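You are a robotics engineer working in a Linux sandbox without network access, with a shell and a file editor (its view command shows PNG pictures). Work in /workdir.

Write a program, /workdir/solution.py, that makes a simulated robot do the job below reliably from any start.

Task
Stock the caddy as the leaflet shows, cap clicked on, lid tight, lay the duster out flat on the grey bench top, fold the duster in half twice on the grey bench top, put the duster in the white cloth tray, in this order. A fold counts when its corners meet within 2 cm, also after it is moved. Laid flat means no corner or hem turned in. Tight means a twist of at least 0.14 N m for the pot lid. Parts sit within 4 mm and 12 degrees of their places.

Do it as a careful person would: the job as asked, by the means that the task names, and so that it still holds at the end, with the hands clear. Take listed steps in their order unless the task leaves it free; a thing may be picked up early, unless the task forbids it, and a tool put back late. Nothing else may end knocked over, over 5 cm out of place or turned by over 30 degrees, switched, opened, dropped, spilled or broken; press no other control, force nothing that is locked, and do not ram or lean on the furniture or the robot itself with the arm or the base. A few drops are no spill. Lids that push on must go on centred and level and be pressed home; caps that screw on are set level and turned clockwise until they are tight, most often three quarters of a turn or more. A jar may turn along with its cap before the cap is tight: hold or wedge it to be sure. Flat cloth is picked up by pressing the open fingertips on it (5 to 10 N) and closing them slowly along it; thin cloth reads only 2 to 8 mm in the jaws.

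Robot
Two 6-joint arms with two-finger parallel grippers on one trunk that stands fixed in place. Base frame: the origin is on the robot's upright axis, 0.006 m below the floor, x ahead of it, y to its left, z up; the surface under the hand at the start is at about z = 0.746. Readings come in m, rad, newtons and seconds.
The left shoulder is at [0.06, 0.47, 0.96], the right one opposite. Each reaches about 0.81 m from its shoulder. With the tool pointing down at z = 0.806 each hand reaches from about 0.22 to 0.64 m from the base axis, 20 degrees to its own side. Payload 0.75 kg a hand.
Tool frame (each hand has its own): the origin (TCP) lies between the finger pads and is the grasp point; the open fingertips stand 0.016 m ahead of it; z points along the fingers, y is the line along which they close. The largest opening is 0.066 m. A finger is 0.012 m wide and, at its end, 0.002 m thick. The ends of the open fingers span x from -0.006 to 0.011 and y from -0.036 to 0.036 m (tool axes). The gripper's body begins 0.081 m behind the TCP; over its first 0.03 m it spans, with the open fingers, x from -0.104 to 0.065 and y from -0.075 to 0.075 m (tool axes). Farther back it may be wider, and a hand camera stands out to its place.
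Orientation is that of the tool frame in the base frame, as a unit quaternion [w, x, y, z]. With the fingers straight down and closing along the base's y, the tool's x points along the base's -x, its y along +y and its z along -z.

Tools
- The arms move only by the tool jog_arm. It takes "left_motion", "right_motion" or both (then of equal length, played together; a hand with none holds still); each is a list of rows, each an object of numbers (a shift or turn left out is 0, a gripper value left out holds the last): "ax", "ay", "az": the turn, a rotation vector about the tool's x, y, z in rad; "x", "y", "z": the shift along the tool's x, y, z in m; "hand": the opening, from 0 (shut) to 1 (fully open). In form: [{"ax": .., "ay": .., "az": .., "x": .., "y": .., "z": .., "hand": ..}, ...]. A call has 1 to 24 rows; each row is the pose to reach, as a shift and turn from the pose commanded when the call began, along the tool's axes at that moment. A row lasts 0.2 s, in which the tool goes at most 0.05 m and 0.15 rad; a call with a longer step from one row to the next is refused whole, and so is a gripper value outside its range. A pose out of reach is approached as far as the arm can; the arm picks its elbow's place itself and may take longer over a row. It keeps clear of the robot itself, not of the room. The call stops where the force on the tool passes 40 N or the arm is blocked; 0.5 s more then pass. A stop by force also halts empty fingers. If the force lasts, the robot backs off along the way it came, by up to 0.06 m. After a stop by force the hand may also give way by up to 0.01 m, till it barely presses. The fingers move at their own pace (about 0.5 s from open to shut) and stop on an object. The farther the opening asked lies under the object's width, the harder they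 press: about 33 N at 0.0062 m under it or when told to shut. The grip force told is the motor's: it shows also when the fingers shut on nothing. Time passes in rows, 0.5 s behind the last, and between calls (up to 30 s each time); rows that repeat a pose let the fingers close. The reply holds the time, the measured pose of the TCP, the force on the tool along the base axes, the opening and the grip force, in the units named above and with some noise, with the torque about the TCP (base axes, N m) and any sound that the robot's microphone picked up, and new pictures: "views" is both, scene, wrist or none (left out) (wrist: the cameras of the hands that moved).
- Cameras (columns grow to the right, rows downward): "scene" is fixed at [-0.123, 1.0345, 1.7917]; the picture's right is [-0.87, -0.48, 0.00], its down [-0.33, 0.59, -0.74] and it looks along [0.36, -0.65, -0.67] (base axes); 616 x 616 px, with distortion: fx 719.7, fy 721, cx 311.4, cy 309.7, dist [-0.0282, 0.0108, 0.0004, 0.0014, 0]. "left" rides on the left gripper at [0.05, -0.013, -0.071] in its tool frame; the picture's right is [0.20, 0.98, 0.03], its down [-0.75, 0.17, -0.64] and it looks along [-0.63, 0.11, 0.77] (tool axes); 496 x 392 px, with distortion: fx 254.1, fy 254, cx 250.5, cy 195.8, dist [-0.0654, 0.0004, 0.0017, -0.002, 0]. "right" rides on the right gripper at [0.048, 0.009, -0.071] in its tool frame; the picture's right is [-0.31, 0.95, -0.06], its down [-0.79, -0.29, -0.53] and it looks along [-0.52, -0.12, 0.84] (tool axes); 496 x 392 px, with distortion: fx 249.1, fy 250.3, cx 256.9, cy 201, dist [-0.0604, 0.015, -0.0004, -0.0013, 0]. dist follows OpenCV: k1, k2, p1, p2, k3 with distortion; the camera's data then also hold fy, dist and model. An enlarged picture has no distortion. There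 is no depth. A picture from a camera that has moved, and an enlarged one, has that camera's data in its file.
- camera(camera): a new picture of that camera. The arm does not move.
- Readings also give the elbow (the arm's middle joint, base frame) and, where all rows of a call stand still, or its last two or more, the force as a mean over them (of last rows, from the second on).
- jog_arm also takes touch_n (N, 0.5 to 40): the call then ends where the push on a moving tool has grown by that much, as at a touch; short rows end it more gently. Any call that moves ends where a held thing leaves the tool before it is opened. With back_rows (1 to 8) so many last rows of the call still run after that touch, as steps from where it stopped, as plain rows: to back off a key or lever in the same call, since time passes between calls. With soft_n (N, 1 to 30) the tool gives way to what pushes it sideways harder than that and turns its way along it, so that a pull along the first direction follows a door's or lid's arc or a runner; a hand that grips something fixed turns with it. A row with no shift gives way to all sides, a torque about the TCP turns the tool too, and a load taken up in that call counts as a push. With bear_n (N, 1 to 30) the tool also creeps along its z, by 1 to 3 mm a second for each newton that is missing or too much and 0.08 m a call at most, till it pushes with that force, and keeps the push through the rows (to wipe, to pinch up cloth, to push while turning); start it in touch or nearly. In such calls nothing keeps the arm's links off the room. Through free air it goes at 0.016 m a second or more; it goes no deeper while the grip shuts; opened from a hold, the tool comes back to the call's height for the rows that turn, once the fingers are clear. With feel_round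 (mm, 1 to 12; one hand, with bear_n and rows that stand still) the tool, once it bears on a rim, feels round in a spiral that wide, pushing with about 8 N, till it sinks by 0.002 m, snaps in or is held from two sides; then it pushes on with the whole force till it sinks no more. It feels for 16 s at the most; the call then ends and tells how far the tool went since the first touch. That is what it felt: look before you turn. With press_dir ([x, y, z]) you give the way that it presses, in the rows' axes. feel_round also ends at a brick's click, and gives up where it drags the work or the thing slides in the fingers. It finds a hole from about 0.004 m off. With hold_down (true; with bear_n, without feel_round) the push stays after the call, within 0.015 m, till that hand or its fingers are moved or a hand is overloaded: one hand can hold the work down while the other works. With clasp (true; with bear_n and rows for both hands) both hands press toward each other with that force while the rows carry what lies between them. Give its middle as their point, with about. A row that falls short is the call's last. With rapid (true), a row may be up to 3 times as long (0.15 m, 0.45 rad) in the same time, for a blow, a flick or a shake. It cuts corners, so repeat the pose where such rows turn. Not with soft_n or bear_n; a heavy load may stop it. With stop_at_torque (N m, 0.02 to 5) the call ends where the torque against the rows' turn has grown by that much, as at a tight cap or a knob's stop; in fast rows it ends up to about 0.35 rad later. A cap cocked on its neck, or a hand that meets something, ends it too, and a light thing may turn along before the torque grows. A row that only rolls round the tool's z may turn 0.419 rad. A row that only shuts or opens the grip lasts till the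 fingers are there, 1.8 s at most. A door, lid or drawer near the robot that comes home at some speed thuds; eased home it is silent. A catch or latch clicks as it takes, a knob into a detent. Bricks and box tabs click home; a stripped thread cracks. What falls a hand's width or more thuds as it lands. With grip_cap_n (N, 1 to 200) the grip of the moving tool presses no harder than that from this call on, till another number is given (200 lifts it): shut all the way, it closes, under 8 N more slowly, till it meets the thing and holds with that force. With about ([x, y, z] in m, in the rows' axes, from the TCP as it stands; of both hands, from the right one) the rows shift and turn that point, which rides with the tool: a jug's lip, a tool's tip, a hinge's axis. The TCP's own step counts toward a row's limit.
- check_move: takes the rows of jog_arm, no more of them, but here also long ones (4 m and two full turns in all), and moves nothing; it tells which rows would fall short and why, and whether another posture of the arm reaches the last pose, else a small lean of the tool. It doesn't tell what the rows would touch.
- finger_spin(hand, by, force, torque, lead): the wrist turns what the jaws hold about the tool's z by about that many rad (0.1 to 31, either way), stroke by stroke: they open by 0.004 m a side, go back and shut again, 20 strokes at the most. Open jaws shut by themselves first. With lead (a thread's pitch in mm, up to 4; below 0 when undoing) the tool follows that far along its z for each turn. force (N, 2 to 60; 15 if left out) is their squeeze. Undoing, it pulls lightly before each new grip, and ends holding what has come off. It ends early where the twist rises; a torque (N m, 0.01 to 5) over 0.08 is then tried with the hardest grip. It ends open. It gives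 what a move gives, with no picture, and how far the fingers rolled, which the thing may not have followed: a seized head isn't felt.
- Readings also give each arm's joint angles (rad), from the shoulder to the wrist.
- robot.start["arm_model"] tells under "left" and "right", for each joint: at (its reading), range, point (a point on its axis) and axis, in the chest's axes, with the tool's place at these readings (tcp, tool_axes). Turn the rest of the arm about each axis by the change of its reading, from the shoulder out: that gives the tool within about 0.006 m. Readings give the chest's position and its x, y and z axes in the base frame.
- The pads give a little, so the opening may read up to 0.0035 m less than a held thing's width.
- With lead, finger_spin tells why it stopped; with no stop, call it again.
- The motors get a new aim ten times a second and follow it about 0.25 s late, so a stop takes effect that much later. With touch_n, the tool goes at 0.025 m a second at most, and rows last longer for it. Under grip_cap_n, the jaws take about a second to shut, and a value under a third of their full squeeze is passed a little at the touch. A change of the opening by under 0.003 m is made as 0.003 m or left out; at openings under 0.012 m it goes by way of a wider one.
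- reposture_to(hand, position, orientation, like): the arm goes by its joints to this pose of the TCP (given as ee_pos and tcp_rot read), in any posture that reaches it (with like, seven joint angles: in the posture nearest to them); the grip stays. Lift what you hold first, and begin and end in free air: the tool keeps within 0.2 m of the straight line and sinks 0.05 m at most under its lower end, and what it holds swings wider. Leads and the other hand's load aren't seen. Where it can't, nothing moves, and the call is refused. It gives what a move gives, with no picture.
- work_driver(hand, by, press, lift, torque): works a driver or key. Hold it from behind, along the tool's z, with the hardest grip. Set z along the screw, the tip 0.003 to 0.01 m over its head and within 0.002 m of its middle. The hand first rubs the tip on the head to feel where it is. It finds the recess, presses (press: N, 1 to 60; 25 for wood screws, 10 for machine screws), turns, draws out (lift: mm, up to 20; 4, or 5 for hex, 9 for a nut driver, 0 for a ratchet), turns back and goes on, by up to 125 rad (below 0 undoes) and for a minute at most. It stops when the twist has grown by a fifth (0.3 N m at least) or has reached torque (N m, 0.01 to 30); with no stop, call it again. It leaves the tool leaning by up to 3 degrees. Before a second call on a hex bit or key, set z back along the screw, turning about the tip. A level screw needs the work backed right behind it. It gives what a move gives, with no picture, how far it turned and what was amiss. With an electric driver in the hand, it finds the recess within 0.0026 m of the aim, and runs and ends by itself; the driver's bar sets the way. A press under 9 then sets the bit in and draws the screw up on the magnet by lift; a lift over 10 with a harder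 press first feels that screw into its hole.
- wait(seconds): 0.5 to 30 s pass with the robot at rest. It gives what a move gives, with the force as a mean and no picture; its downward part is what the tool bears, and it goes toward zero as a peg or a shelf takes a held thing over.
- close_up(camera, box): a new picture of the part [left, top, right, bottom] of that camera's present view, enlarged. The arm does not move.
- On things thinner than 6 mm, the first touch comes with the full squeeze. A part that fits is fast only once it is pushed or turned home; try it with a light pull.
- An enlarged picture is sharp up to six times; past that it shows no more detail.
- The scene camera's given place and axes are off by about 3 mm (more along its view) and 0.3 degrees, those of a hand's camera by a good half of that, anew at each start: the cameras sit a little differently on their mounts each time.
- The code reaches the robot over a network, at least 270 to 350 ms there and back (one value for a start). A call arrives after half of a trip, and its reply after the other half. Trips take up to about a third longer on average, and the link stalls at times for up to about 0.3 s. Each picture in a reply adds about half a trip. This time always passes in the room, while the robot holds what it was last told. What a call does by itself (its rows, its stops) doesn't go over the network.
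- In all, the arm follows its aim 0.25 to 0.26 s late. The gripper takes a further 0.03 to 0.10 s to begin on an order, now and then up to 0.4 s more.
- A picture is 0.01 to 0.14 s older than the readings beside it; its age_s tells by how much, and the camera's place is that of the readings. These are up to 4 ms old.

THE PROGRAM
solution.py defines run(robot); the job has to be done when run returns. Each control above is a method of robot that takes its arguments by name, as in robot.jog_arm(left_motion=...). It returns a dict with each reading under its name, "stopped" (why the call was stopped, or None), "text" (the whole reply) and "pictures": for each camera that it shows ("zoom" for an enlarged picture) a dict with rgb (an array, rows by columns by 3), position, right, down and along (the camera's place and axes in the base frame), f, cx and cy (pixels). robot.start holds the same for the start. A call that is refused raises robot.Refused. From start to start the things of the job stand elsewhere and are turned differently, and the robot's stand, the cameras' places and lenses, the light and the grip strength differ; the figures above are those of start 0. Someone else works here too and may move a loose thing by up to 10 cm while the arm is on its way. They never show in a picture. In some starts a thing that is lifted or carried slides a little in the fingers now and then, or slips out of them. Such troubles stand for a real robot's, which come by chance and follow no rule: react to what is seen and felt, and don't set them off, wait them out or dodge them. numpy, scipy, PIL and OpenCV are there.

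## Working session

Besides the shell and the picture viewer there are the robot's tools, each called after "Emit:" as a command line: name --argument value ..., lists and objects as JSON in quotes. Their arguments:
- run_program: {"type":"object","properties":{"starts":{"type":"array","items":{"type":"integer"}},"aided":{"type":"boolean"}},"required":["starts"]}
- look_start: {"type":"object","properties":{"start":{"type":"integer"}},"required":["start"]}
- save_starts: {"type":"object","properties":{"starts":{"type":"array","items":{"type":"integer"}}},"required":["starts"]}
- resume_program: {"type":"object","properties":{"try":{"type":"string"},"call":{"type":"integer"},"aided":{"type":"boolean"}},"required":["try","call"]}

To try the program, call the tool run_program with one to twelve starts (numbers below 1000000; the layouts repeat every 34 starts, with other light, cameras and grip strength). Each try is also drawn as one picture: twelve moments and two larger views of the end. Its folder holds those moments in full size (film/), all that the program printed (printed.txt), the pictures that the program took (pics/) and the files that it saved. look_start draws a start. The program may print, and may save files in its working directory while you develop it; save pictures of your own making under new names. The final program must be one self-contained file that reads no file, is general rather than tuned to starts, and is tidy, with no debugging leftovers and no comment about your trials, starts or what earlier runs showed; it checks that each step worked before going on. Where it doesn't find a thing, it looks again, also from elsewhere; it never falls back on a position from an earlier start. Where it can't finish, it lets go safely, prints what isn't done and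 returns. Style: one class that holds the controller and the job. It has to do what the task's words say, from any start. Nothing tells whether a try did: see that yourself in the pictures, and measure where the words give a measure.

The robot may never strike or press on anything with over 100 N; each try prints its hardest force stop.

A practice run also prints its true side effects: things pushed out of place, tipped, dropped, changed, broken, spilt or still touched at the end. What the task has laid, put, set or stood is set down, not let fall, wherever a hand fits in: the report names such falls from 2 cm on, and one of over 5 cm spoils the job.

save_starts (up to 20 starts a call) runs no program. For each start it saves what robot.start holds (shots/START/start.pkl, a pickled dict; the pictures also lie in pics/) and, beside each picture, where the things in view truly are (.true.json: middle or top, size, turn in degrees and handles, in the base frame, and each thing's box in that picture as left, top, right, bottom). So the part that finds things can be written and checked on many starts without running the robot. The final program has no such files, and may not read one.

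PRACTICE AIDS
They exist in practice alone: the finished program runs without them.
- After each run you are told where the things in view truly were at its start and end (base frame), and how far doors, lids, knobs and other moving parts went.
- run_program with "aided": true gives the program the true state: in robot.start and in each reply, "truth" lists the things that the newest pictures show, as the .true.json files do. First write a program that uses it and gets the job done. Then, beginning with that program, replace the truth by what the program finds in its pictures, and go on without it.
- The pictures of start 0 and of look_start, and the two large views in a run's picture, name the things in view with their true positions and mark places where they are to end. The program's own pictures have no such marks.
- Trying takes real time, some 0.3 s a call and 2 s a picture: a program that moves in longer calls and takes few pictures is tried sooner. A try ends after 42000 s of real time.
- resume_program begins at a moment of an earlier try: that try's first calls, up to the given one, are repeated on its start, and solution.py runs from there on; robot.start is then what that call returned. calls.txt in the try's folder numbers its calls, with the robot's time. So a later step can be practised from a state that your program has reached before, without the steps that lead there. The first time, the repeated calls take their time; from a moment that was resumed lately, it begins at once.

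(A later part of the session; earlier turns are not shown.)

Emit:
run_program --starts '[35,37,38,41,42,45,49,50,51,52,53,54]' --aided true

```text
start 35: the program ran to its end; ended at 1513 s after 783 calls; force stops 0; side effects: none; picture: runs/095_start35/film.png
truly, at the start (base frame, m): care caddy middle [0.513, 0.212, 0.763], turned -91.0 degrees; spray can middle [0.39, 0.393, 0.799], turned -151.0 degrees; grease pot middle [0.378, 0.129, 0.774], turned 153.0 degrees; oil bottle middle [0.536, 0.396, 0.799], turned 115.0 degrees; wire brush middle [0.392, -0.287, 0.767], turned -106.0 degrees; brass rod middle [0.349, -0.27, 0.766], turned 78.0 degrees; polishing stone middle [0.304, -0.289, 0.763], turned 76.0 degrees; can cap middle [0.353, -0.014, 0.762], turned 99.0 degrees; pot lid middle [0.381, -0.121, 0.755], turned 28.0 degrees; duster middle [0.554, -0.073, 0.766], its own corners [[0.469, -0.009, 0.749], [0.477, -0.124, 0.767], [0.623, -0.083, 0.749], [0.597, 0.039, 0.749]], 29% lying open; tool rest middle [0.35, -0.245, 0.754], turned -104.0 degrees
truly, at the end (base frame, m): care caddy middle [0.572, 0.353, 0.763], turned -93.0 degrees; spray can middle [0.593, 0.417, 0.806], turned -162.0 degrees; grease pot middle [0.586, 0.293, 0.781], turned -17.0 degrees; oil bottle middle [0.589, 0.358, 0.806], turned 54.0 degrees; wire brush middle [0.543, 0.418, 0.811], turned 63.0 degrees; brass rod middle [0.541, 0.359, 0.81], turned -7.0 degrees; polishing stone middle [0.539, 0.309, 0.804], turned -3.0 degrees; can cap middle [0.593, 0.417, 0.85], turned 133.0 degrees; pot lid middle [0.586, 0.293, 0.805], turned -140.0 degrees; duster middle [0.397, 0.015, 0.75], its own corners [[0.578, 0.148, 0.749], [0.23, 0.152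, 0.748], [0.234, -0.113, 0.721], [0.565, -0.123, 0.749]], 97% lying open; grey bench top top [0.595, -0.093, 0.748], turned -88.0 degrees; white cloth tray top [0.532, -0.421, 0.752], turned -106.0 degrees; tool rest middle [0.348, -0.246, 0.754], turned -105.0 degrees; leaflet middle [0.757, 0.261, 0.881], turned -92.0 degrees; cloth tray middle [0.532, -0.421, 0.761], turned -106.0 degrees
('folded');j.achieve(j.put_away,tries=2);j.mark('away');j.achieve(j.return_caddy,j.home,tries=2);j.mark('end')
    ~~~~~~~~~^^^^^^^^^^^^^^^^^^^^^^^
  File "solution.py", line 2793, in achieve
    return step(*arguments)
  File "solution.py", line 2648, in fold_duster
    self.mark('seen')  #D
    ~~~~~~~~~^^^^^^^^
  File "solution.py", line 2868, in mark
    if name == 'seen' and not self.folds and time.time() - self.t0 > V.get('limit', 1e9): raise KeyError('time')
                                                                                          ^^^^^^^^^^^^^^^^^^^^^^
KeyError: 'time'

start 37: the program ran to its end; ended at 1510 s after 807 calls; force stops 0; side effects: none; picture: runs/095_start37/film.png
truly, at the start (base frame, m): care caddy middle [0.56, 0.248, 0.761], turned -86.0 degrees; spray can middle [0.459, 0.28, 0.796], turned -164.0 degrees; grease pot middle [0.317, 0.143, 0.772], turned 140.0 degrees; oil bottle middle [0.421, 0.415, 0.796], turned -47.0 degrees; wire brush middle [0.373, -0.386, 0.765], turned 16.0 degrees; brass rod middle [0.33, -0.399, 0.764], turned 158.0 degrees; polishing stone middle [0.287, -0.408, 0.758], turned -22.0 degrees; can cap middle [0.299, 0.298, 0.759], turned -24.0 degrees; pot lid middle [0.598, 0.078, 0.752], turned -112.0 degrees; duster middle [0.517, -0.079, 0.764], its own corners [[0.454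, -0.006, 0.747], [0.416, -0.115, 0.747], [0.597, -0.099, 0.747], [0.584, 0.037, 0.747]], 30% lying open; grey bench top top [0.573, -0.074, 0.746], turned -91.0 degrees; white cloth tray top [0.659, -0.365, 0.75], turned -108.0 degrees; tool rest middle [0.355, -0.406, 0.752], turned -22.0 degrees
truly, at the end (base frame, m): care caddy middle [0.593, 0.359, 0.761], turned -86.0 degrees; spray can middle [0.606, 0.424, 0.803], turned -164.0 degrees; grease pot middle [0.616, 0.301, 0.779], turned -19.0 degrees; oil bottle middle [0.611, 0.365, 0.803], turned -134.0 degrees; wire brush middle [0.557, 0.42, 0.808], turned 84.0 degrees; brass rod middle [0.563, 0.361, 0.808], turned 1.0 degrees; polishing stone middle [0.565, 0.298, 0.803], turned 93.0 degrees; can cap middle [0.606, 0.424, 0.847], turned -9.0 degrees; pot lid middle [0.616, 0.301, 0.802], turned 59.0 degrees; duster middle [0.398, 0.002, 0.747], its own corners [[0.577, 0.133, 0.751], [0.224, 0.139, 0.747], [0.219, -0.13, 0.748], [0.57, -0.138, 0.747]], 99% lying open; grey bench top top [0.573, -0.074, 0.746], turned -91.0 degrees; white cloth tray top [0.659, -0.365, 0.75], turned -108.0 degrees; tool rest middle [0.356, -0.406, 0.752], turned -21.0 degrees; leaflet middle [0.782, 0.249, 0.878], turned -99.0 degrees; cloth tray middle [0.659, -0.365, 0.758], turned -108.0 degrees
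('folded');j.achieve(j.put_away,tries=2);j.mark('away');j.achieve(j.return_caddy,j.home,tries=2);j.mark('end')
    ~~~~~~~~~^^^^^^^^^^^^^^^^^^^^^^^
  File "solution.py", line 2793, in achieve
    return step(*arguments)
  File "solution.py", line 2648, in fold_duster
    self.mark('seen')  #D
    ~~~~~~~~~^^^^^^^^
  File "solution.py", line 2868, in mark
    if name == 'seen' and not self.folds and time.time() - self.t0 > V.get('limit', 1e9): raise KeyError('time')
                                                                                          ^^^^^^^^^^^^^^^^^^^^^^
KeyError: 'time'

start 38: the program ran to its end; ended at 1190 s after 635 calls; force stops 0; side effects: none; picture: runs/095_start38/film.png
truly, at the start (base frame, m): care caddy middle [0.42, 0.346, 0.753], turned -98.0 degrees; spray can middle [0.458, 0.158, 0.788], turned 100.0 degrees; grease pot middle [0.426, 0.496, 0.764], turned -93.0 degrees; oil bottle middle [0.536, 0.153, 0.788], turned 35.0 degrees; wire brush middle [0.4, -0.329, 0.751], turned -107.0 degrees; brass rod middle [0.36, -0.314, 0.754], turned -141.0 degrees; polishing stone middle [0.315, -0.296, 0.75], turned -141.0 degrees; can cap middle [0.326, 0.132, 0.751], turned 38.0 degrees; pot lid middle [0.397, 0.11, 0.744], turned 143.0 degrees; duster middle [0.501, -0.015, 0.754], its own corners [[0.401, 0.016, 0.739], [0.42, -0.087, 0.754], [0.599, 0.005, 0.739], [0.515, 0.12, 0.739]], 36% lying open; grey bench top top [0.583, -0.006, 0.738], turned -87.0 degrees; white cloth tray top [0.61, -0.355, 0.742], turned -97.0 degrees; tool rest middle [0.352, -0.37, 0.744], turned -141.0 degrees; leaflet middle [0.74, 0.35, 0.87], turned -93.0 degrees
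truly, at the end (base frame, m): care caddy middle [0.456, 0.41, 0.753], turned -100.0 degrees; spray can middle [0.485, 0.471, 0.795], turned 114.0 degrees; grease pot middle [0.463, 0.349, 0.771], turned 62.0 degrees; oil bottle middle [0.475, 0.411, 0.795], turned 130.0 degrees; wire brush middle [0.436, 0.478, 0.8], turned -10.0 degrees; brass rod middle [0.425, 0.421, 0.8], turned 68.0 degrees; polishing stone middle [0.414, 0.359, 0.795], turned 80.0 degrees; can cap middle [0.485, 0.471, 0.839], turned 65.0 degrees; pot lid middle [0.463, 0.349, 0.794], turned -136.0 degrees; duster middle [0.593, -0.365, 0.747], its own corners [[0.528, -0.291, 0.753], [0.528, -0.282, 0.743], [0.527, -0.288, 0.75], [0.532, -0.278, 0.754]], 25% lying open; grey bench top top [0.583, -0.006, 0.738], turned -87.0 degrees; white cloth tray top [0.61, -0.355, 0.742], turned -97.0 degrees; cloth tray middle [0.61, -0.355, 0.75], turned -97.0 degrees; tool rest middle [0.351, -0.37, 0.744], turned -141.0 degrees; leaflet middle [0.74, 0.35, 0.87], turned -93.0 degrees
Traceback (most recent call last):
  File "solution.py", line 2930, in run
    try: experiment(job)
         ~~~~~~~~~~^^^^^
  File "solution.py", line 2950, in experiment
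    j.achieve(j.fold_duster,tries=8);j.mark('folded');j.achieve(j.put_away,tries=2);j.mark('away');j.achieve(j.return_caddy,j.home,tries=2);j.mark('end')
                                                      ~~~~~~~~~^^^^^^^^^^^^^^^^^^^^
  File "solution.py", line 2797, in achieve
    raise RuntimeError(trouble)
RuntimeError: the duster is out of reach

start 41: the program ran to its end; ended at 917 s after 473 calls; force stops 0; side effects: none; picture: runs/095_start41/film.png
truly, at the start (base frame, m): care caddy middle [0.524, 0.052, 0.75], turned -134.0 degrees; spray can middle [0.293, -0.036, 0.786], turned -52.0 degrees; grease pot middle [0.482, 0.258, 0.761], turned 159.0 degrees; oil bottle middle [0.3, -0.155, 0.785], turned -91.0 degrees; wire brush middle [0.409, -0.534, 0.754], turned 73.0 degrees; brass rod middle [0.354, -0.563, 0.753], turned 40.0 degrees; polishing stone middle [0.309, -0.567, 0.741], turned 35.0 degrees; can cap middle [0.351, 0.048, 0.749], turned 16.0 degrees; pot lid middle [0.398, -0.156, 0.741], turned -134.0 degrees; duster middle [0.566, -0.228, 0.752], its own corners [[0.439, -0.189, 0.736], [0.487, -0.294, 0.736], [0.644, -0.229, 0.736], [0.593, -0.1, 0.736]], 31% lying open; white cloth tray top [0.637, -0.563, 0.739], turned -91.0 degrees; tool rest middle [0.404, -0.52, 0.741], turned -69.0 degrees; leaflet middle [0.789, -0.025, 0.868], turned -93.0 degrees
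truly, at the end (base frame, m): care caddy middle [0.519, 0.056, 0.75], turned -136.0 degrees; spray can middle [0.578, 0.086, 0.793], turned -24.0 degrees; grease pot middle [0.491, 0.002, 0.768], turned -152.0 degrees; oil bottle middle [0.537, 0.046, 0.792], turned -35.0 degrees; wire brush middle [0.543, 0.123, 0.798], turned 55.0 degrees; brass rod middle [0.499, 0.081, 0.797], turned -75.0 degrees; polishing stone middle [0.292, 0.001, 0.741], turned -169.0 degrees; can cap middle [0.578, 0.086, 0.836], turned 38.0 degrees; pot lid middle [0.491, 0.002, 0.792], turned 32.0 degrees; duster middle [0.566, -0.228, 0.752], its own corners [[0.439, -0.189, 0.736], [0.487, -0.294, 0.736], [0.644, -0.229, 0.736], [0.593, -0.1, 0.736]], 31% lying open; grey bench top top [0.611, -0.232, 0.735], turned -90.0 degrees; white cloth tray top [0.638, -0.563, 0.739], turned -91.0 degrees
Traceback (most recent call last):
  File "solution.py", line 2930, in run
    try: experiment(job)
         ~~~~~~~~~~^^^^^
  File "solution.py", line 2946, in experiment
    j.achieve(j.stock,n,tries=6)
    ~~~~~~~~~^^^^^^^^^^^^^^^^^^^
  File "solution.py", line 2797, in achieve
    raise RuntimeError(trouble)
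RuntimeError: the stone can't be taken this way

start 42: the program ran to its end; ended at 1320 s after 757 calls; force stops 0; side effects: none; picture: runs/095_start42/film.png
truly, at the start (base frame, m): care caddy middle [0.529, 0.093, 0.761], turned -72.0 degrees; spray can middle [0.336, 0.237, 0.797], turned -8.0 degrees; grease pot middle [0.421, 0.26, 0.772], turned 59.0 degrees; oil bottle middle [0.279, -0.022, 0.796], turned -63.0 degrees; wire brush middle [0.43, -0.585, 0.759], turned -71.0 degrees; brass rod middle [0.387, -0.6, 0.764], turned 57.0 degrees; polishing stone middle [0.34, -0.6, 0.764], turned -23.0 degrees; can cap middle [0.357, 0.091, 0.76], turned 75.0 degrees; pot lid middle [0.395, -0.025, 0.753], turned 154.0 degrees; duster middle [0.503, -0.237, 0.763], its own corners [[0.412, -0.197, 0.747], [0.415, -0.308, 0.747], [0.589, -0.225, 0.747], [0.503, -0.114, 0.747]], 33% lying open; grey bench top top [0.589, -0.217, 0.746], turned -83.0 degrees; white cloth tray top [0.656, -0.576, 0.75], turned -98.0 degrees; tool rest middle [0.38, -0.623, 0.752], turned -123.0 degrees; cloth tray middle [0.656, -0.576, 0.759], turned -98.0 degrees; leaflet middle [0.731, 0.074, 0.879], turned -90.0 degrees
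truly, at the end (base frame, m): care caddy middle [0.519, 0.232, 0.761], turned -77.0 degrees; spray can middle [0.522, 0.298, 0.804], turned -3.0 degrees; grease pot middle [0.551, 0.178, 0.779], turned -113.0 degrees; oil bottle middle [0.535, 0.241, 0.803], turned -74.0 degrees; wire brush middle [0.473, 0.287, 0.809], turned -168.0 degrees; brass rod middle [0.483, 0.225, 0.809], turned -57.0 degrees; polishing stone middle [0.501, 0.166, 0.803], turned 124.0 degrees; can cap middle [0.522, 0.298, 0.847], turned 95.0 degrees; pot lid middle [0.551, 0.178, 0.803], turned -98.0 degrees; duster middle [0.374, -0.14, 0.749], its own corners [[0.304, 0.025, 0.751], [0.333, -0.32, 0.751], [0.32, -0.324, 0.747], [0.293, 0.021, 0.747]], 50% lying open; grey bench top top [0.589, -0.217, 0.746], turned -83.0 degrees; white cloth tray top [0.656, -0.576, 0.75], turned -98.0 degrees; leaflet middle [0.731, 0.074, 0.879], turned -90.0 degrees; tool rest middle [0.38, -0.623, 0.752], turned -123.0 degrees
Traceback (most recent call last):
  File "solution.py", line 2930, in run
    try: experiment(job)
         ~~~~~~~~~~^^^^^
  File "solution.py", line 2950, in experiment
    j.achieve(j.fold_duster,tries=8);j.mark('folded');j.achieve(j.put_away,tries=2);j.mark('away');j.achieve(j.return_caddy,j.home,tries=2);j.mark('end')
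    ~~~~~~~~~^^^^^^^^^^^^^^^^^^^^^^^
  File "solution.py", line 2797, in achieve
    raise RuntimeError(trouble)
RuntimeError: there is no room for the second fold

start 45: the program ran to its end; ended at 1406 s after 767 calls; force stops 0; side effects: none; picture: runs/095_start45/film.png
truly, at the start (base frame, m): care caddy middle [0.56, 0.292, 0.751], turned -86.0 degrees; spray can middle [0.35, 0.332, 0.786], turned -1.0 degrees; grease pot middle [0.4, 0.181, 0.762], turned -61.0 degrees; oil bottle middle [0.41, 0.07, 0.786], turned 102.0 degrees; wire brush middle [0.35, -0.285, 0.755], turned 117.0 degrees; brass rod middle [0.291, -0.304, 0.754], turned 100.0 degrees; polishing stone middle [0.239, -0.301, 0.742], turned 7.0 degrees; can cap middle [0.433, 0.276, 0.749], turned 25.0 degrees; pot lid middle [0.555, 0.141, 0.742], turned 148.0 degrees; duster middle [0.428, -0.028, 0.755], its own corners [[0.34, 0.032, 0.736], [0.33, -0.066, 0.743], [0.518, -0.013, 0.736], [0.427, 0.072, 0.771]], 30% lying open; grey bench top top [0.553, -0.052, 0.736], turned -96.0 degrees; white cloth tray top [0.491, -0.425, 0.74], turned -117.0 degrees; tool rest middle [0.32, -0.263, 0.742], turned -57.0 degrees
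truly, at the end (base frame, m): care caddy middle [0.572, 0.383, 0.751], turned -88.0 degrees; spray can middle [0.587, 0.447, 0.793], turned 12.0 degrees; grease pot middle [0.593, 0.325, 0.769], turned -144.0 degrees; oil bottle middle [0.591, 0.387, 0.793], turned 96.0 degrees; wire brush middle [0.537, 0.445, 0.798], turned 35.0 degrees; brass rod middle [0.541, 0.386, 0.798], turned 69.0 degrees; polishing stone middle [0.545, 0.322, 0.793], turned -89.0 degrees; can cap middle [0.587, 0.447, 0.837], turned 36.0 degrees; pot lid middle [0.593, 0.325, 0.792], turned -100.0 degrees; duster middle [0.425, 0.007, 0.738], its own corners [[0.541, 0.137, 0.739], [0.253, 0.143, 0.737], [0.248, -0.13, 0.738], [0.585, -0.11, 0.736]], 96% lying open; grey bench top top [0.553, -0.052, 0.736], turned -96.0 degrees; white cloth tray top [0.491, -0.425, 0.74], turned -117.0 degrees; tool rest middle [0.35, -0.261, 0.742], turned -58.0 degrees; leaflet middle [0.745, 0.256, 0.868], turned -95.0 degrees; cloth tray middle [0.491, -0.425, 0.748], turned -117.0 degrees
('folded');j.achieve(j.put_away,tries=2);j.mark('away');j.achieve(j.return_caddy,j.home,tries=2);j.mark('end')
    ~~~~~~~~~^^^^^^^^^^^^^^^^^^^^^^^
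  File "solution.py", line 2793, in achieve
    return step(*arguments)
  File "solution.py", line 2648, in fold_duster
    self.mark('seen')  #D
    ~~~~~~~~~^^^^^^^^
  File "solution.py", line 2868, in mark
    if name == 'seen' and not self.folds and time.time() - self.t0 > V.get('limit', 1e9): raise KeyError('time')
                                                                                          ^^^^^^^^^^^^^^^^^^^^^^
KeyError: 'time'

start 49: the program ran to its end; ended at 1236 s after 675 calls; force stops 0; side effects: none; picture: runs/095_start49/film.png
truly, at the start (base frame, m): care caddy middle [0.593, 0.309, 0.749], turned -103.0 degrees; spray can middle [0.298, -0.051, 0.784], turned -150.0 degrees; grease pot middle [0.524, 0.177, 0.76], turned -113.0 degrees; oil bottle middle [0.501, 0.465, 0.784], turned 157.0 degrees; wire brush middle [0.268, -0.375, 0.753], turned 135.0 degrees; brass rod middle [0.373, -0.358, 0.752], turned 136.0 degrees; polishing stone middle [0.323, -0.368, 0.752], turned 161.0 degrees; can cap middle [0.361, 0.271, 0.747], turned 9.0 degrees; pot lid middle [0.401, 0.161, 0.74], turned -49.0 degrees; duster middle [0.512, -0.078, 0.75], its own corners [[0.44, 0.009, 0.735], [0.408, -0.109, 0.735], [0.568, -0.096, 0.735], [0.573, 0.023, 0.735]], 30% lying open; grey bench top top [0.574, -0.041, 0.734], turned -91.0 degrees; white cloth tray top [0.584, -0.368, 0.738], turned -135.0 degrees; tool rest middle [0.333, -0.363, 0.74], turned -61.0 degrees
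truly, at the end (base frame, m): care caddy middle [0.618, 0.397, 0.749], turned -100.0 degrees; spray can middle [0.645, 0.457, 0.791], turned -108.0 degrees; grease pot middle [0.626, 0.336, 0.767], turned 153.0 degrees; oil bottle middle [0.637, 0.399, 0.791], turned -155.0 degrees; wire brush middle [0.597, 0.465, 0.797], turned 135.0 degrees; brass rod middle [0.589, 0.408, 0.796], turned 30.0 degrees; polishing stone middle [0.578, 0.344, 0.791], turned 81.0 degrees; can cap middle [0.645, 0.457, 0.835], turned 19.0 degrees; pot lid middle [0.626, 0.336, 0.791], turned 124.0 degrees; duster middle [0.585, -0.359, 0.743], its own corners [[0.56, -0.268, 0.763], [0.565, -0.259, 0.749], [0.561, -0.263, 0.756], [0.577, -0.256, 0.763]], 26% lying open; grey bench top top [0.574, -0.041, 0.734], turned -91.0 degrees; white cloth tray top [0.584, -0.368, 0.738], turned -135.0 degrees; cloth tray middle [0.584, -0.368, 0.746], turned -135.0 degrees; tool rest middle [0.333, -0.363, 0.74], turned -61.0 degrees
Traceback (most recent call last):
  File "solution.py", line 2930, in run
    try: experiment(job)
         ~~~~~~~~~~^^^^^
  File "solution.py", line 2950, in experiment
    j.achieve(j.fold_duster,tries=8);j.mark('folded');j.achieve(j.put_away,tries=2);j.mark('away');j.achieve(j.return_caddy,j.home,tries=2);j.mark('end')
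                                                      ~~~~~~~~~^^^^^^^^^^^^^^^^^^^^
  File "solution.py", line 2797, in achieve
    raise RuntimeError(trouble)
RuntimeError: the duster is out of reach

start 50: the program ran to its end; ended at 403 s after 255 calls; force stops 0; side effects: none; picture: runs/095_start50/film.png
truly, at the start (base frame, m): care caddy middle [0.611, 0.265, 0.764], turned -85.0 degrees; spray can middle [0.369, 0.165, 0.799], turned -49.0 degrees; grease pot middle [0.324, 0.369, 0.775], turned -95.0 degrees; oil bottle middle [0.648, 0.015, 0.799], turned -157.0 degrees; wire brush middle [0.375, -0.389, 0.768], turned 75.0 degrees; brass rod middle [0.33, -0.384, 0.767], turned 86.0 degrees; polishing stone middle [0.286, -0.372, 0.755], turned 17.0 degrees; can cap middle [0.451, 0.19, 0.762], turned 90.0 degrees; pot lid middle [0.369, -0.041, 0.755], turned 7.0 degrees; duster middle [0.521, -0.077, 0.766], its own corners [[0.454, -0.002, 0.75], [0.435, -0.113, 0.761], [0.572, -0.097, 0.75], [0.566, 0.034, 0.75]], 30% lying open; grey bench top top [0.604, -0.064, 0.749], turned -93.0 degrees; white cloth tray top [0.648, -0.295, 0.753], turned -120.0 degrees; tool rest middle [0.386, -0.355, 0.755], turned -94.0 degrees; cloth tray middle [0.648, -0.295, 0.761], turned -120.0 degrees
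truly, at the end (base frame, m): care caddy middle [0.611, 0.265, 0.764], turned -85.0 degrees; spray can middle [0.624, 0.329, 0.806], turned -22.0 degrees; grease pot middle [0.324, 0.369, 0.775], turned -95.0 degrees; oil bottle middle [0.629, 0.272, 0.806], turned -81.0 degrees; wire brush middle [0.375, -0.389, 0.768], turned 75.0 degrees; brass rod middle [0.33, -0.384, 0.767], turned 86.0 degrees; polishing stone middle [0.286, -0.372, 0.755], turned 17.0 degrees; can cap middle [0.451, 0.19, 0.762], turned 90.0 degrees; pot lid middle [0.369, -0.041, 0.755], turned 7.0 degrees; duster middle [0.521, -0.077, 0.766], its own corners [[0.454, -0.002, 0.75], [0.435, -0.113, 0.761], [0.572, -0.097, 0.75], [0.566, 0.034, 0.75]], 30% lying open; grey bench top top [0.604, -0.064, 0.749], turned -93.0 degrees; white cloth tray top [0.648, -0.295, 0.753], turned -120.0 degrees; cloth tray middle [0.648, -0.295, 0.761], turned -120.0 degrees; tool rest middle [0.386, -0.355, 0.755], turned -94.0 degrees; leaflet middle [0.846, 0.104, 0.881], turned -95.0 degrees
Traceback (most recent call last):
  File "solution.py", line 2930, in run
    try: experiment(job)
         ~~~~~~~~~~^^^^^
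  File "solution.py", line 2946, in experiment
    j.achieve(j.stock,n,tries=6)
    ~~~~~~~~~^^^^^^^^^^^^^^^^^^^
  File "solution.py", line 2797, in achieve
    raise RuntimeError(trouble)
RuntimeError: the pot was not found

start 51: the program ran to its end; ended at 1178 s after 614 calls; force stops 0; side effects: none; picture: runs/095_start51/film.png
truly, at the start (base frame, m): care caddy middle [0.5, 0.374, 0.759], turned -176.0 degrees; spray can middle [0.397, 0.253, 0.795], turned -62.0 degrees; grease pot middle [0.47, 0.017, 0.77], turned -90.0 degrees; oil bottle middle [0.635, 0.165, 0.794], turned -16.0 degrees; wire brush middle [0.432, -0.454, 0.757], turned -100.0 degrees; brass rod middle [0.39, -0.444, 0.76], turned -137.0 degrees; polishing stone middle [0.343, -0.431, 0.756], turned -136.0 degrees; can cap middle [0.57, 0.13, 0.757], turned -3.0 degrees; pot lid middle [0.393, -0.061, 0.75], turned 128.0 degrees; duster middle [0.56, -0.146, 0.762], its own corners [[0.473, -0.1, 0.745], [0.491, -0.219, 0.745], [0.638, -0.125, 0.745], [0.596, -0.023, 0.745]], 28% lying open; grey bench top top [0.612, -0.101, 0.744], turned -87.0 degrees; white cloth tray top [0.661, -0.431, 0.748], turned -95.0 degrees; tool rest middle [0.389, -0.503, 0.75], turned -137.0 degrees
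truly, at the end (base frame, m): care caddy middle [0.5, 0.375, 0.759], turned -176.0 degrees; grease pot middle [0.442, 0.352, 0.777], turned 141.0 degrees; wire brush middle [0.562, 0.409, 0.807], turned -131.0 degrees; polishing stone middle [0.442, 0.401, 0.801], turned 2.0 degrees; pot lid middle [0.442, 0.352, 0.801], turned -46.0 degrees; duster middle [0.667, -0.421, 0.754], its own corners [[0.648, -0.334, 0.752], [0.62, -0.345, 0.757], [0.609, -0.337, 0.749], [0.627, -0.322, 0.749]], 27% lying open; grey bench top top [0.612, -0.101, 0.744], turned -87.0 degrees; white cloth tray top [0.661, -0.431, 0.748], turned -95.0 degrees; cloth tray middle [0.661, -0.431, 0.756], turned -95.0 degrees; tool rest middle [0.389, -0.503, 0.75], turned -137.0 degrees

start 52: the program ran to its end; ended at 1574 s after 842 calls; force stops 0; side effects: none; picture: runs/095_start52/film.png
truly, at the start (base frame, m): care caddy middle [0.677, 0.264, 0.747], turned -112.0 degrees; spray can middle [0.394, 0.281, 0.783], turned -112.0 degrees; grease pot middle [0.512, 0.337, 0.758], turned -109.0 degrees; oil bottle middle [0.427, 0.118, 0.782], turned -106.0 degrees; wire brush middle [0.401, -0.224, 0.752], turned -82.0 degrees; brass rod middle [0.358, -0.212, 0.747], turned -82.0 degrees; polishing stone middle [0.315, -0.198, 0.738], turned -170.0 degrees; can cap middle [0.623, 0.112, 0.746], turned -90.0 degrees; pot lid middle [0.408, 0.374, 0.739], turned -120.0 degrees; duster middle [0.557, -0.104, 0.75], its own corners [[0.514, -0.011, 0.736], [0.455, -0.128, 0.734], [0.632, -0.146, 0.733], [0.649, -0.021, 0.742]], 29% lying open; grey bench top top [0.625, -0.054, 0.732], turned -97.0 degrees; white cloth tray top [0.636, -0.376, 0.736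], turned -92.0 degrees; tool rest middle [0.399, -0.255, 0.738], turned -82.0 degrees
truly, at the end (base frame, m): care caddy middle [0.713, 0.388, 0.747], turned -97.0 degrees; spray can middle [0.739, 0.45, 0.79], turned 144.0 degrees; grease pot middle [0.724, 0.328, 0.765], turned 16.0 degrees; oil bottle middle [0.731, 0.39, 0.789], turned -124.0 degrees; wire brush middle [0.688, 0.455, 0.795], turned 89.0 degrees; brass rod middle [0.682, 0.397, 0.794], turned 95.0 degrees; polishing stone middle [0.674, 0.333, 0.789], turned 83.0 degrees; can cap middle [0.739, 0.45, 0.833], turned -88.0 degrees; pot lid middle [0.724, 0.328, 0.789], turned -121.0 degrees; duster middle [0.393, 0.027, 0.74], its own corners [[0.459, 0.133, 0.733], [0.423, -0.147, 0.747], [0.421, -0.135, 0.742], [0.466, 0.144, 0.733]], 41% lying open; grey bench top top [0.625, -0.054, 0.732], turned -97.0 degrees; white cloth tray top [0.636, -0.376, 0.736], turned -92.0 degrees; tool rest middle [0.399, -0.255, 0.738], turned -82.0 degrees; cloth tray middle [0.636, -0.376, 0.745], turned -92.0 degrees
('folded');j.achieve(j.put_away,tries=2);j.mark('away');j.achieve(j.return_caddy,j.home,tries=2);j.mark('end')
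    ~~~~~~~~~^^^^^^^^^^^^^^^^^^^^^^^
  File "solution.py", line 2793, in achieve
    return step(*arguments)
  File "solution.py", line 2648, in fold_duster
    self.mark('seen')  #D
    ~~~~~~~~~^^^^^^^^
  File "solution.py", line 2868, in mark
    if name == 'seen' and not self.folds and time.time() - self.t0 > V.get('limit', 1e9): raise KeyError('time')
                                                                                          ^^^^^^^^^^^^^^^^^^^^^^
KeyError: 'time'

start 53: the program ran to its end; ended at 1745 s after 986 calls; force stops 1, the hardest at 42 N; side effects: care lid is still touched; picture: runs/095_start53/film.png
truly, at the start (base frame, m): care caddy middle [0.584, 0.194, 0.754], turned -71.0 degrees; spray can middle [0.304, 0.115, 0.79], turned -45.0 degrees; grease pot middle [0.342, 0.214, 0.765], turned -128.0 degrees; oil bottle middle [0.582, 0.392, 0.789], turned 111.0 degrees; wire brush middle [0.408, -0.486, 0.758], turned 33.0 degrees; brass rod middle [0.365, -0.472, 0.757], turned 29.0 degrees; polishing stone middle [0.323, -0.453, 0.745], turned 72.0 degrees; can cap middle [0.451, 0.124, 0.753], turned 164.0 degrees; pot lid middle [0.354, -0.105, 0.745], turned 118.0 degrees; duster middle [0.555, -0.091, 0.756], its own corners [[0.471, -0.033, 0.74], [0.473, -0.151, 0.752], [0.637, -0.096, 0.74], [0.586, 0.029, 0.74]], 29% lying open; white cloth tray top [0.602, -0.469, 0.743], turned -88.0 degrees; tool rest middle [0.401, -0.474, 0.745], turned -147.0 degrees; cloth tray middle [0.602, -0.469, 0.752], turned -88.0 degrees
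truly, at the end (base frame, m): care caddy middle [0.584, 0.325, 0.754], turned -80.0 degrees; spray can middle [0.592, 0.392, 0.797], turned -13.0 degrees; grease pot middle [0.613, 0.27, 0.772], turned -125.0 degrees; oil bottle middle [0.602, 0.332, 0.796], turned 40.0 degrees; wire brush middle [0.543, 0.384, 0.802], turned 99.0 degrees; brass rod middle [0.553, 0.324, 0.801], turned 126.0 degrees; polishing stone middle [0.567, 0.258, 0.796], turned 37.0 degrees; can cap middle [0.592, 0.392, 0.84], turned -178.0 degrees; pot lid middle [0.613, 0.27, 0.796], turned -117.0 degrees; duster middle [0.598, -0.463, 0.748], its own corners [[0.528, -0.393, 0.749], [0.532, -0.377, 0.744], [0.529, -0.396, 0.748], [0.55, -0.374, 0.766]], 26% lying open; grey bench top top [0.599, -0.115, 0.739], turned -87.0 degrees; white cloth tray top [0.602, -0.469, 0.743], turned -88.0 degrees; leaflet middle [0.788, 0.184, 0.872], turned -87.0 degrees; cloth tray middle [0.602, -0.469, 0.752], turned -88.0 degrees; tool rest middle [0.401, -0.474, 0.745], turned -147.0 degrees
Traceback (most recent call last):
  File "solution.py", line 2930, in run
    try: experiment(job)
         ~~~~~~~~~~^^^^^
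  File "solution.py", line 2950, in experiment
    j.achieve(j.fold_duster,tries=8);j.mark('folded');j.achieve(j.put_away,tries=2);j.mark('away');j.achieve(j.return_caddy,j.home,tries=2);j.mark('end')
                                                                                                   ~~~~~~~~~^^^^^^^^^^^^^^^^^^^^^^^^^^^^^^^
  File "solution.py", line 2797, in achieve
    raise RuntimeError(trouble)
RuntimeError: a way leads out of reach

start 54: the program ran to its end; ended at 1280 s after 661 calls; force stops 0; side effects: none; picture: runs/095_start54/film.png
truly, at the start (base frame, m): care caddy middle [0.555, 0.209, 0.762], turned -123.0 degrees; spray can middle [0.676, 0.177, 0.798], turned -117.0 degrees; grease pot middle [0.374, 0.145, 0.773], turned -87.0 degrees; oil bottle middle [0.368, 0.09, 0.797], turned 127.0 degrees; wire brush middle [0.381, -0.367, 0.766], turned 174.0 degrees; brass rod middle [0.345, -0.329, 0.765], turned -101.0 degrees; polishing stone middle [0.285, -0.338, 0.765], turned -114.0 degrees; can cap middle [0.505, 0.406, 0.761], turned 17.0 degrees; pot lid middle [0.368, 0.003, 0.753], turned 5.0 degrees; duster middle [0.534, -0.004, 0.766], its own corners [[0.478, 0.069, 0.748], [0.436, -0.03, 0.75], [0.598, -0.017, 0.748], [0.593, 0.099, 0.748]], 25% lying open; grey bench top top [0.593, -0.059, 0.747], turned -94.0 degrees; white cloth tray top [0.538, -0.338, 0.751], turned -98.0 degrees; tool rest middle [0.331, -0.34, 0.753], turned -94.0 degrees; cloth tray middle [0.538, -0.338, 0.76], turned -98.0 degrees
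truly, at the end (base frame, m): care caddy middle [0.58, 0.218, 0.762], turned -117.0 degrees; spray can middle [0.625, 0.268, 0.805], turned -112.0 degrees; grease pot middle [0.569, 0.157, 0.78], turned 166.0 degrees; oil bottle middle [0.6, 0.215, 0.804], turned -119.0 degrees; wire brush middle [0.581, 0.289, 0.81], turned 75.0 degrees; brass rod middle [0.555, 0.235, 0.809], turned -45.0 degrees; polishing stone middle [0.519, 0.17, 0.803], turned 63.0 degrees; can cap middle [0.625, 0.268, 0.848], turned -17.0 degrees; pot lid middle [0.569, 0.157, 0.804], turned 178.0 degrees; duster middle [0.537, -0.355, 0.758], its own corners [[0.49, -0.265, 0.764], [0.489, -0.274, 0.753], [0.499, -0.27, 0.756], [0.488, -0.261, 0.757]], 25% lying open; grey bench top top [0.593, -0.059, 0.747], turned -94.0 degrees; white cloth tray top [0.538, -0.338, 0.751], turned -98.0 degrees; cloth tray middle [0.538, -0.338, 0.76], turned -98.0 degrees; tool rest middle [0.331, -0.34, 0.753], turned -94.0 degrees
```

```bash
cd /workdir; python tmp/seq.py '095*'; grep -H "FAILED\|Error" runs/095*/notes.txt | cut -c10-190 | sed 's/.notes.txt//'
```

```text
095_start35 >403:29/275 p>412:68/133 p>421:82/94 rS>447:88/107 fS>473:97/16 fS>499:97/23 nX>524:23/334 p>533:26/329 p>543:26/330 p>552:27/328 p>566:27/326 p>580:27/318 p>594:29/319 p>608:29/312 p>622:29/312 p>636:29/312 p>650:29/312 p>664:29/313 p>678:29/314 nL>704:83/153 rS>731:92/93 fS>757:97/26 fS>783:97/22
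095_start37 >434:30/276 p>443:40/235 nL>472:59/277 p>481:55/281 p>490:55/281 p>499:55/281 p>513:57/281 p>527:57/288 nS>552:42/342 p>561:42/341 lX>588:43/353 p>597:44/354 p>606:44/357 p>615:49/335 p>629:48/334 p>643:48/335 fS>672:99/4* p>681:93/41 fS>706:100/4* p>715:94/44 fS>741:99/6* p>750:92/49 fS>774:99/12 p>783:92/54 fS>807:99/3*
095_start38 >407:36/248 p>416:53/183 p>425:66/173 lS>448:94/23 lL>472:97/50 fL>501:99/3* n>537:50/268 sw>548:51/269 >588:27/431 >594:27/431 >603:27/430 >613:27/430 >627:25/442 >635:25/442
095_start41 
095_start42 >617:33/267 p>626:58/187 nL>655:88/69 fL>678:99/9* n>715:50/260 X>721:50/260 X>727:50/260 X>733:50/260 X>739:50/260 X>745:50/260 X>751:50/260 X>757:50/260
095_start45 >451:30/282 p>461:58/183 nS>488:89/58 nL>512:100/3* nL>535:100/2* rS>571:93/76 fS>596:94/77 nS>621:95/60 nS>646:95/69 nS>670:97/60 nS>694:96/58 nS>718:97/62 nS>742:97/61 nS>767:96/66
095_start49 >408:30/282 p>417:44/220 p>427:56/221 nL>454:96/64 rX>480:92/88 fL>504:97/53 nL>528:100/6* f>578:51/269 sw>589:51/267 >629:27/423 >635:27/423 >644:27/425 >654:28/425 >667:26/438 >675:26/438
095_start50 
095_start51 >391:28/279 p>401:39/257 p>410:50/262 nS>437:84/80 rS>465:95/57 lL>490:99/3* n>526:50/256 sw>536:49/255 >577:25/422 >583:25/422 >592:25/424 >601:26/424 >614:27/421
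095_start52 >560:29/267 p>569:53/188 nL>598:96/23 fL>622:98/12 f>658:51/262 sw>668:51/262 sw>678:50/262 X>715:45/267 p>724:44/267 p>733:45/267 rS>762:42/263 nS>788:43/258 p>797:43/259 p>806:44/260 p>815:44/260 nS>842:41/259
095_start53 >578:29/268 p>587:42/260 p>597:55/198 nL>624:88/92 lS>650:95/75 lL>684:97/87 nL>718:97/77 nL>742:96/80 nL>766:96/79 nL>789:97/78 nL>813:97/84 nL>836:98/10 n>886:51/252 sw>896:51/252 >936:26/420 >942:26/420 >952:27/419 >965:26/443
095_start54 >412:25/299 p>421:39/243 p>430:62/218 nL>466:96/16 rS>501:98/17 r>537:50/266 sw>547:50/265 >587:25/434 p>596:25/433 p>605:25/434 p>614:25/435 >620:25/435 >631:25/433 >645:25/433
start35:[344 669.2] FAILED stock ('stone',) the stone can't be taken this way
start35:[512 990.1] FAILED fold_duster () stopped in row 3 (right hand): the held thing left the tool; the commanded pose is now the measured one
start35:    if name == 'seen' and not self.folds and time.time() - self.t0 > V.get('limit', 1e9): raise KeyError('time')
start35:KeyError: 'time'
start37:[580 1081.6] FAILED fold_duster () the duster slipped out of the fingers
start37:    if name == 'seen' and not self.folds and time.time() - self.t0 > V.get('limit', 1e9): raise KeyError('time')
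start37:KeyError: 'time'
start38:[627 1176.7] FAILED put_away () the duster is out of reach
start38:[635 1189.0] FAILED put_away () the duster is out of reach
start38:    raise RuntimeError(trouble)
start38:RuntimeError: the duster is out of reach
start41:[313 581.5] FAILED stock ('brush',) stopped in row 7 (right hand): the held thing left the tool; the commanded pose is now the measured one
start41:[322 605.1] FAILED stock ('brush',) the brush can't be taken this way
start41:[414 798.7] FAILED stock ('stone',) the stone can't be taken this way
start41:[425 817.5] FAILED stock ('stone',) stopped in row 6 (right hand): the held thing left the tool; the commanded pose is now the measured one
start41:[435 838.0] FAILED stock ('stone',) the stone can't be taken this way
start41:[446 856.3] FAILED stock ('stone',) stopped in row 6 (right hand): the held thing left the tool; the commanded pose is now the measured one
start41:[463 894.9] FAILED stock ('stone',) stopped in row 13 (right hand): the held thing left the tool; the commanded pose is now the measured one
start41:[473 916.7] FAILED stock ('stone',) the stone can't be taken this way
start41:    raise RuntimeError(trouble)
start41:RuntimeError: the stone can't be taken this way
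start42:[151 250.6] FAILED stock ('lid',) the lid is not where it was
start42:[715 1265.1] FAILED fold_duster () there is no room for the second fold
start42:[721 1272.7] FAILED fold_duster () there is no room for the second fold
start42:[727 1280.4] FAILED fold_duster () there is no room for the second fold
start42:[733 1287.9] FAILED fold_duster () there is no room for the second fold
start42:[739 1295.5] FAILED fold_duster () there is no room for the second fold
start42:[745 1303.0] FAILED fold_duster () there is no room for the second fold
start42:[751 1310.6] FAILED fold_duster () there is no room for the second fold
start42:[757 1318.5] FAILED fold_duster () there is no room for the second fold
start42:    raise RuntimeError(trouble)
start42:RuntimeError: there is no room for the second fold
start45:[378 703.4] FAILED stock ('stone',) the stone can't be taken this way
start45:    if name == 'seen' and not self.folds and time.time() - self.t0 > V.get('limit', 1e9): raise KeyError('time')
start45:KeyError: 'time'
start49:[472 856.5] FAILED fold_duster () the duster slipped out of the fingers
start49:[667 1223.7] FAILED put_away () the duster is out of reach
start49:[675 1235.5] FAILED put_away () the duster is out of reach
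start49:    raise RuntimeError(trouble)
start49:RuntimeError: the duster is out of reach
start50:[141 224.8] FAILED stock ('pot',) the pot was not found
start50:[163 259.7] FAILED stock ('pot',) the pot was not found
start50:[186 295.2] FAILED stock ('pot',) the pot was not found
start50:[210 331.4] FAILED stock ('pot',) the pot was not found
start50:[232 366.6] FAILED stock ('pot',) the pot was not found
start50:[255 401.9] FAILED stock ('pot',) the pot was not found
start50:    raise RuntimeError(trouble)
start50:RuntimeError: the pot was not found
start51:[271 492.2] FAILED stock ('brush',) the brush can't be taken this way
start51:[312 578.9] FAILED stock ('rod',) the rod can't be taken this way
start52:[403 735.1] FAILED stock ('brush',) the brush can't be taken this way
start52:[443 816.4] FAILED stock ('rod',) the rod can't be taken this way
start52:[707 1320.9] FAILED fold_duster () the duster slipped out of the fingers
start52:    if name == 'seen' and not self.folds and time.time() - self.t0 > V.get('limit', 1e9): raise KeyError('time')
start52:KeyError: 'time'
start53:[970 1719.8] FAILED return_caddy (array([[ 0.32,  0.95,  0.  ,  0.59],
start53:[986 1745.3] FAILED return_caddy (array([[ 0.32,  0.95,  0.  ,  0.59],
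start53:    raise RuntimeError(trouble)
start53:RuntimeError: a way leads out of reach
start54:[353 672.8] FAILED stock ('stone',) the stone can't be taken this way
```

```bash
cd /workdir && python tmp/cl.py 8 235 095_start45 095_start53 095_start54
```

```text
(no output)
```

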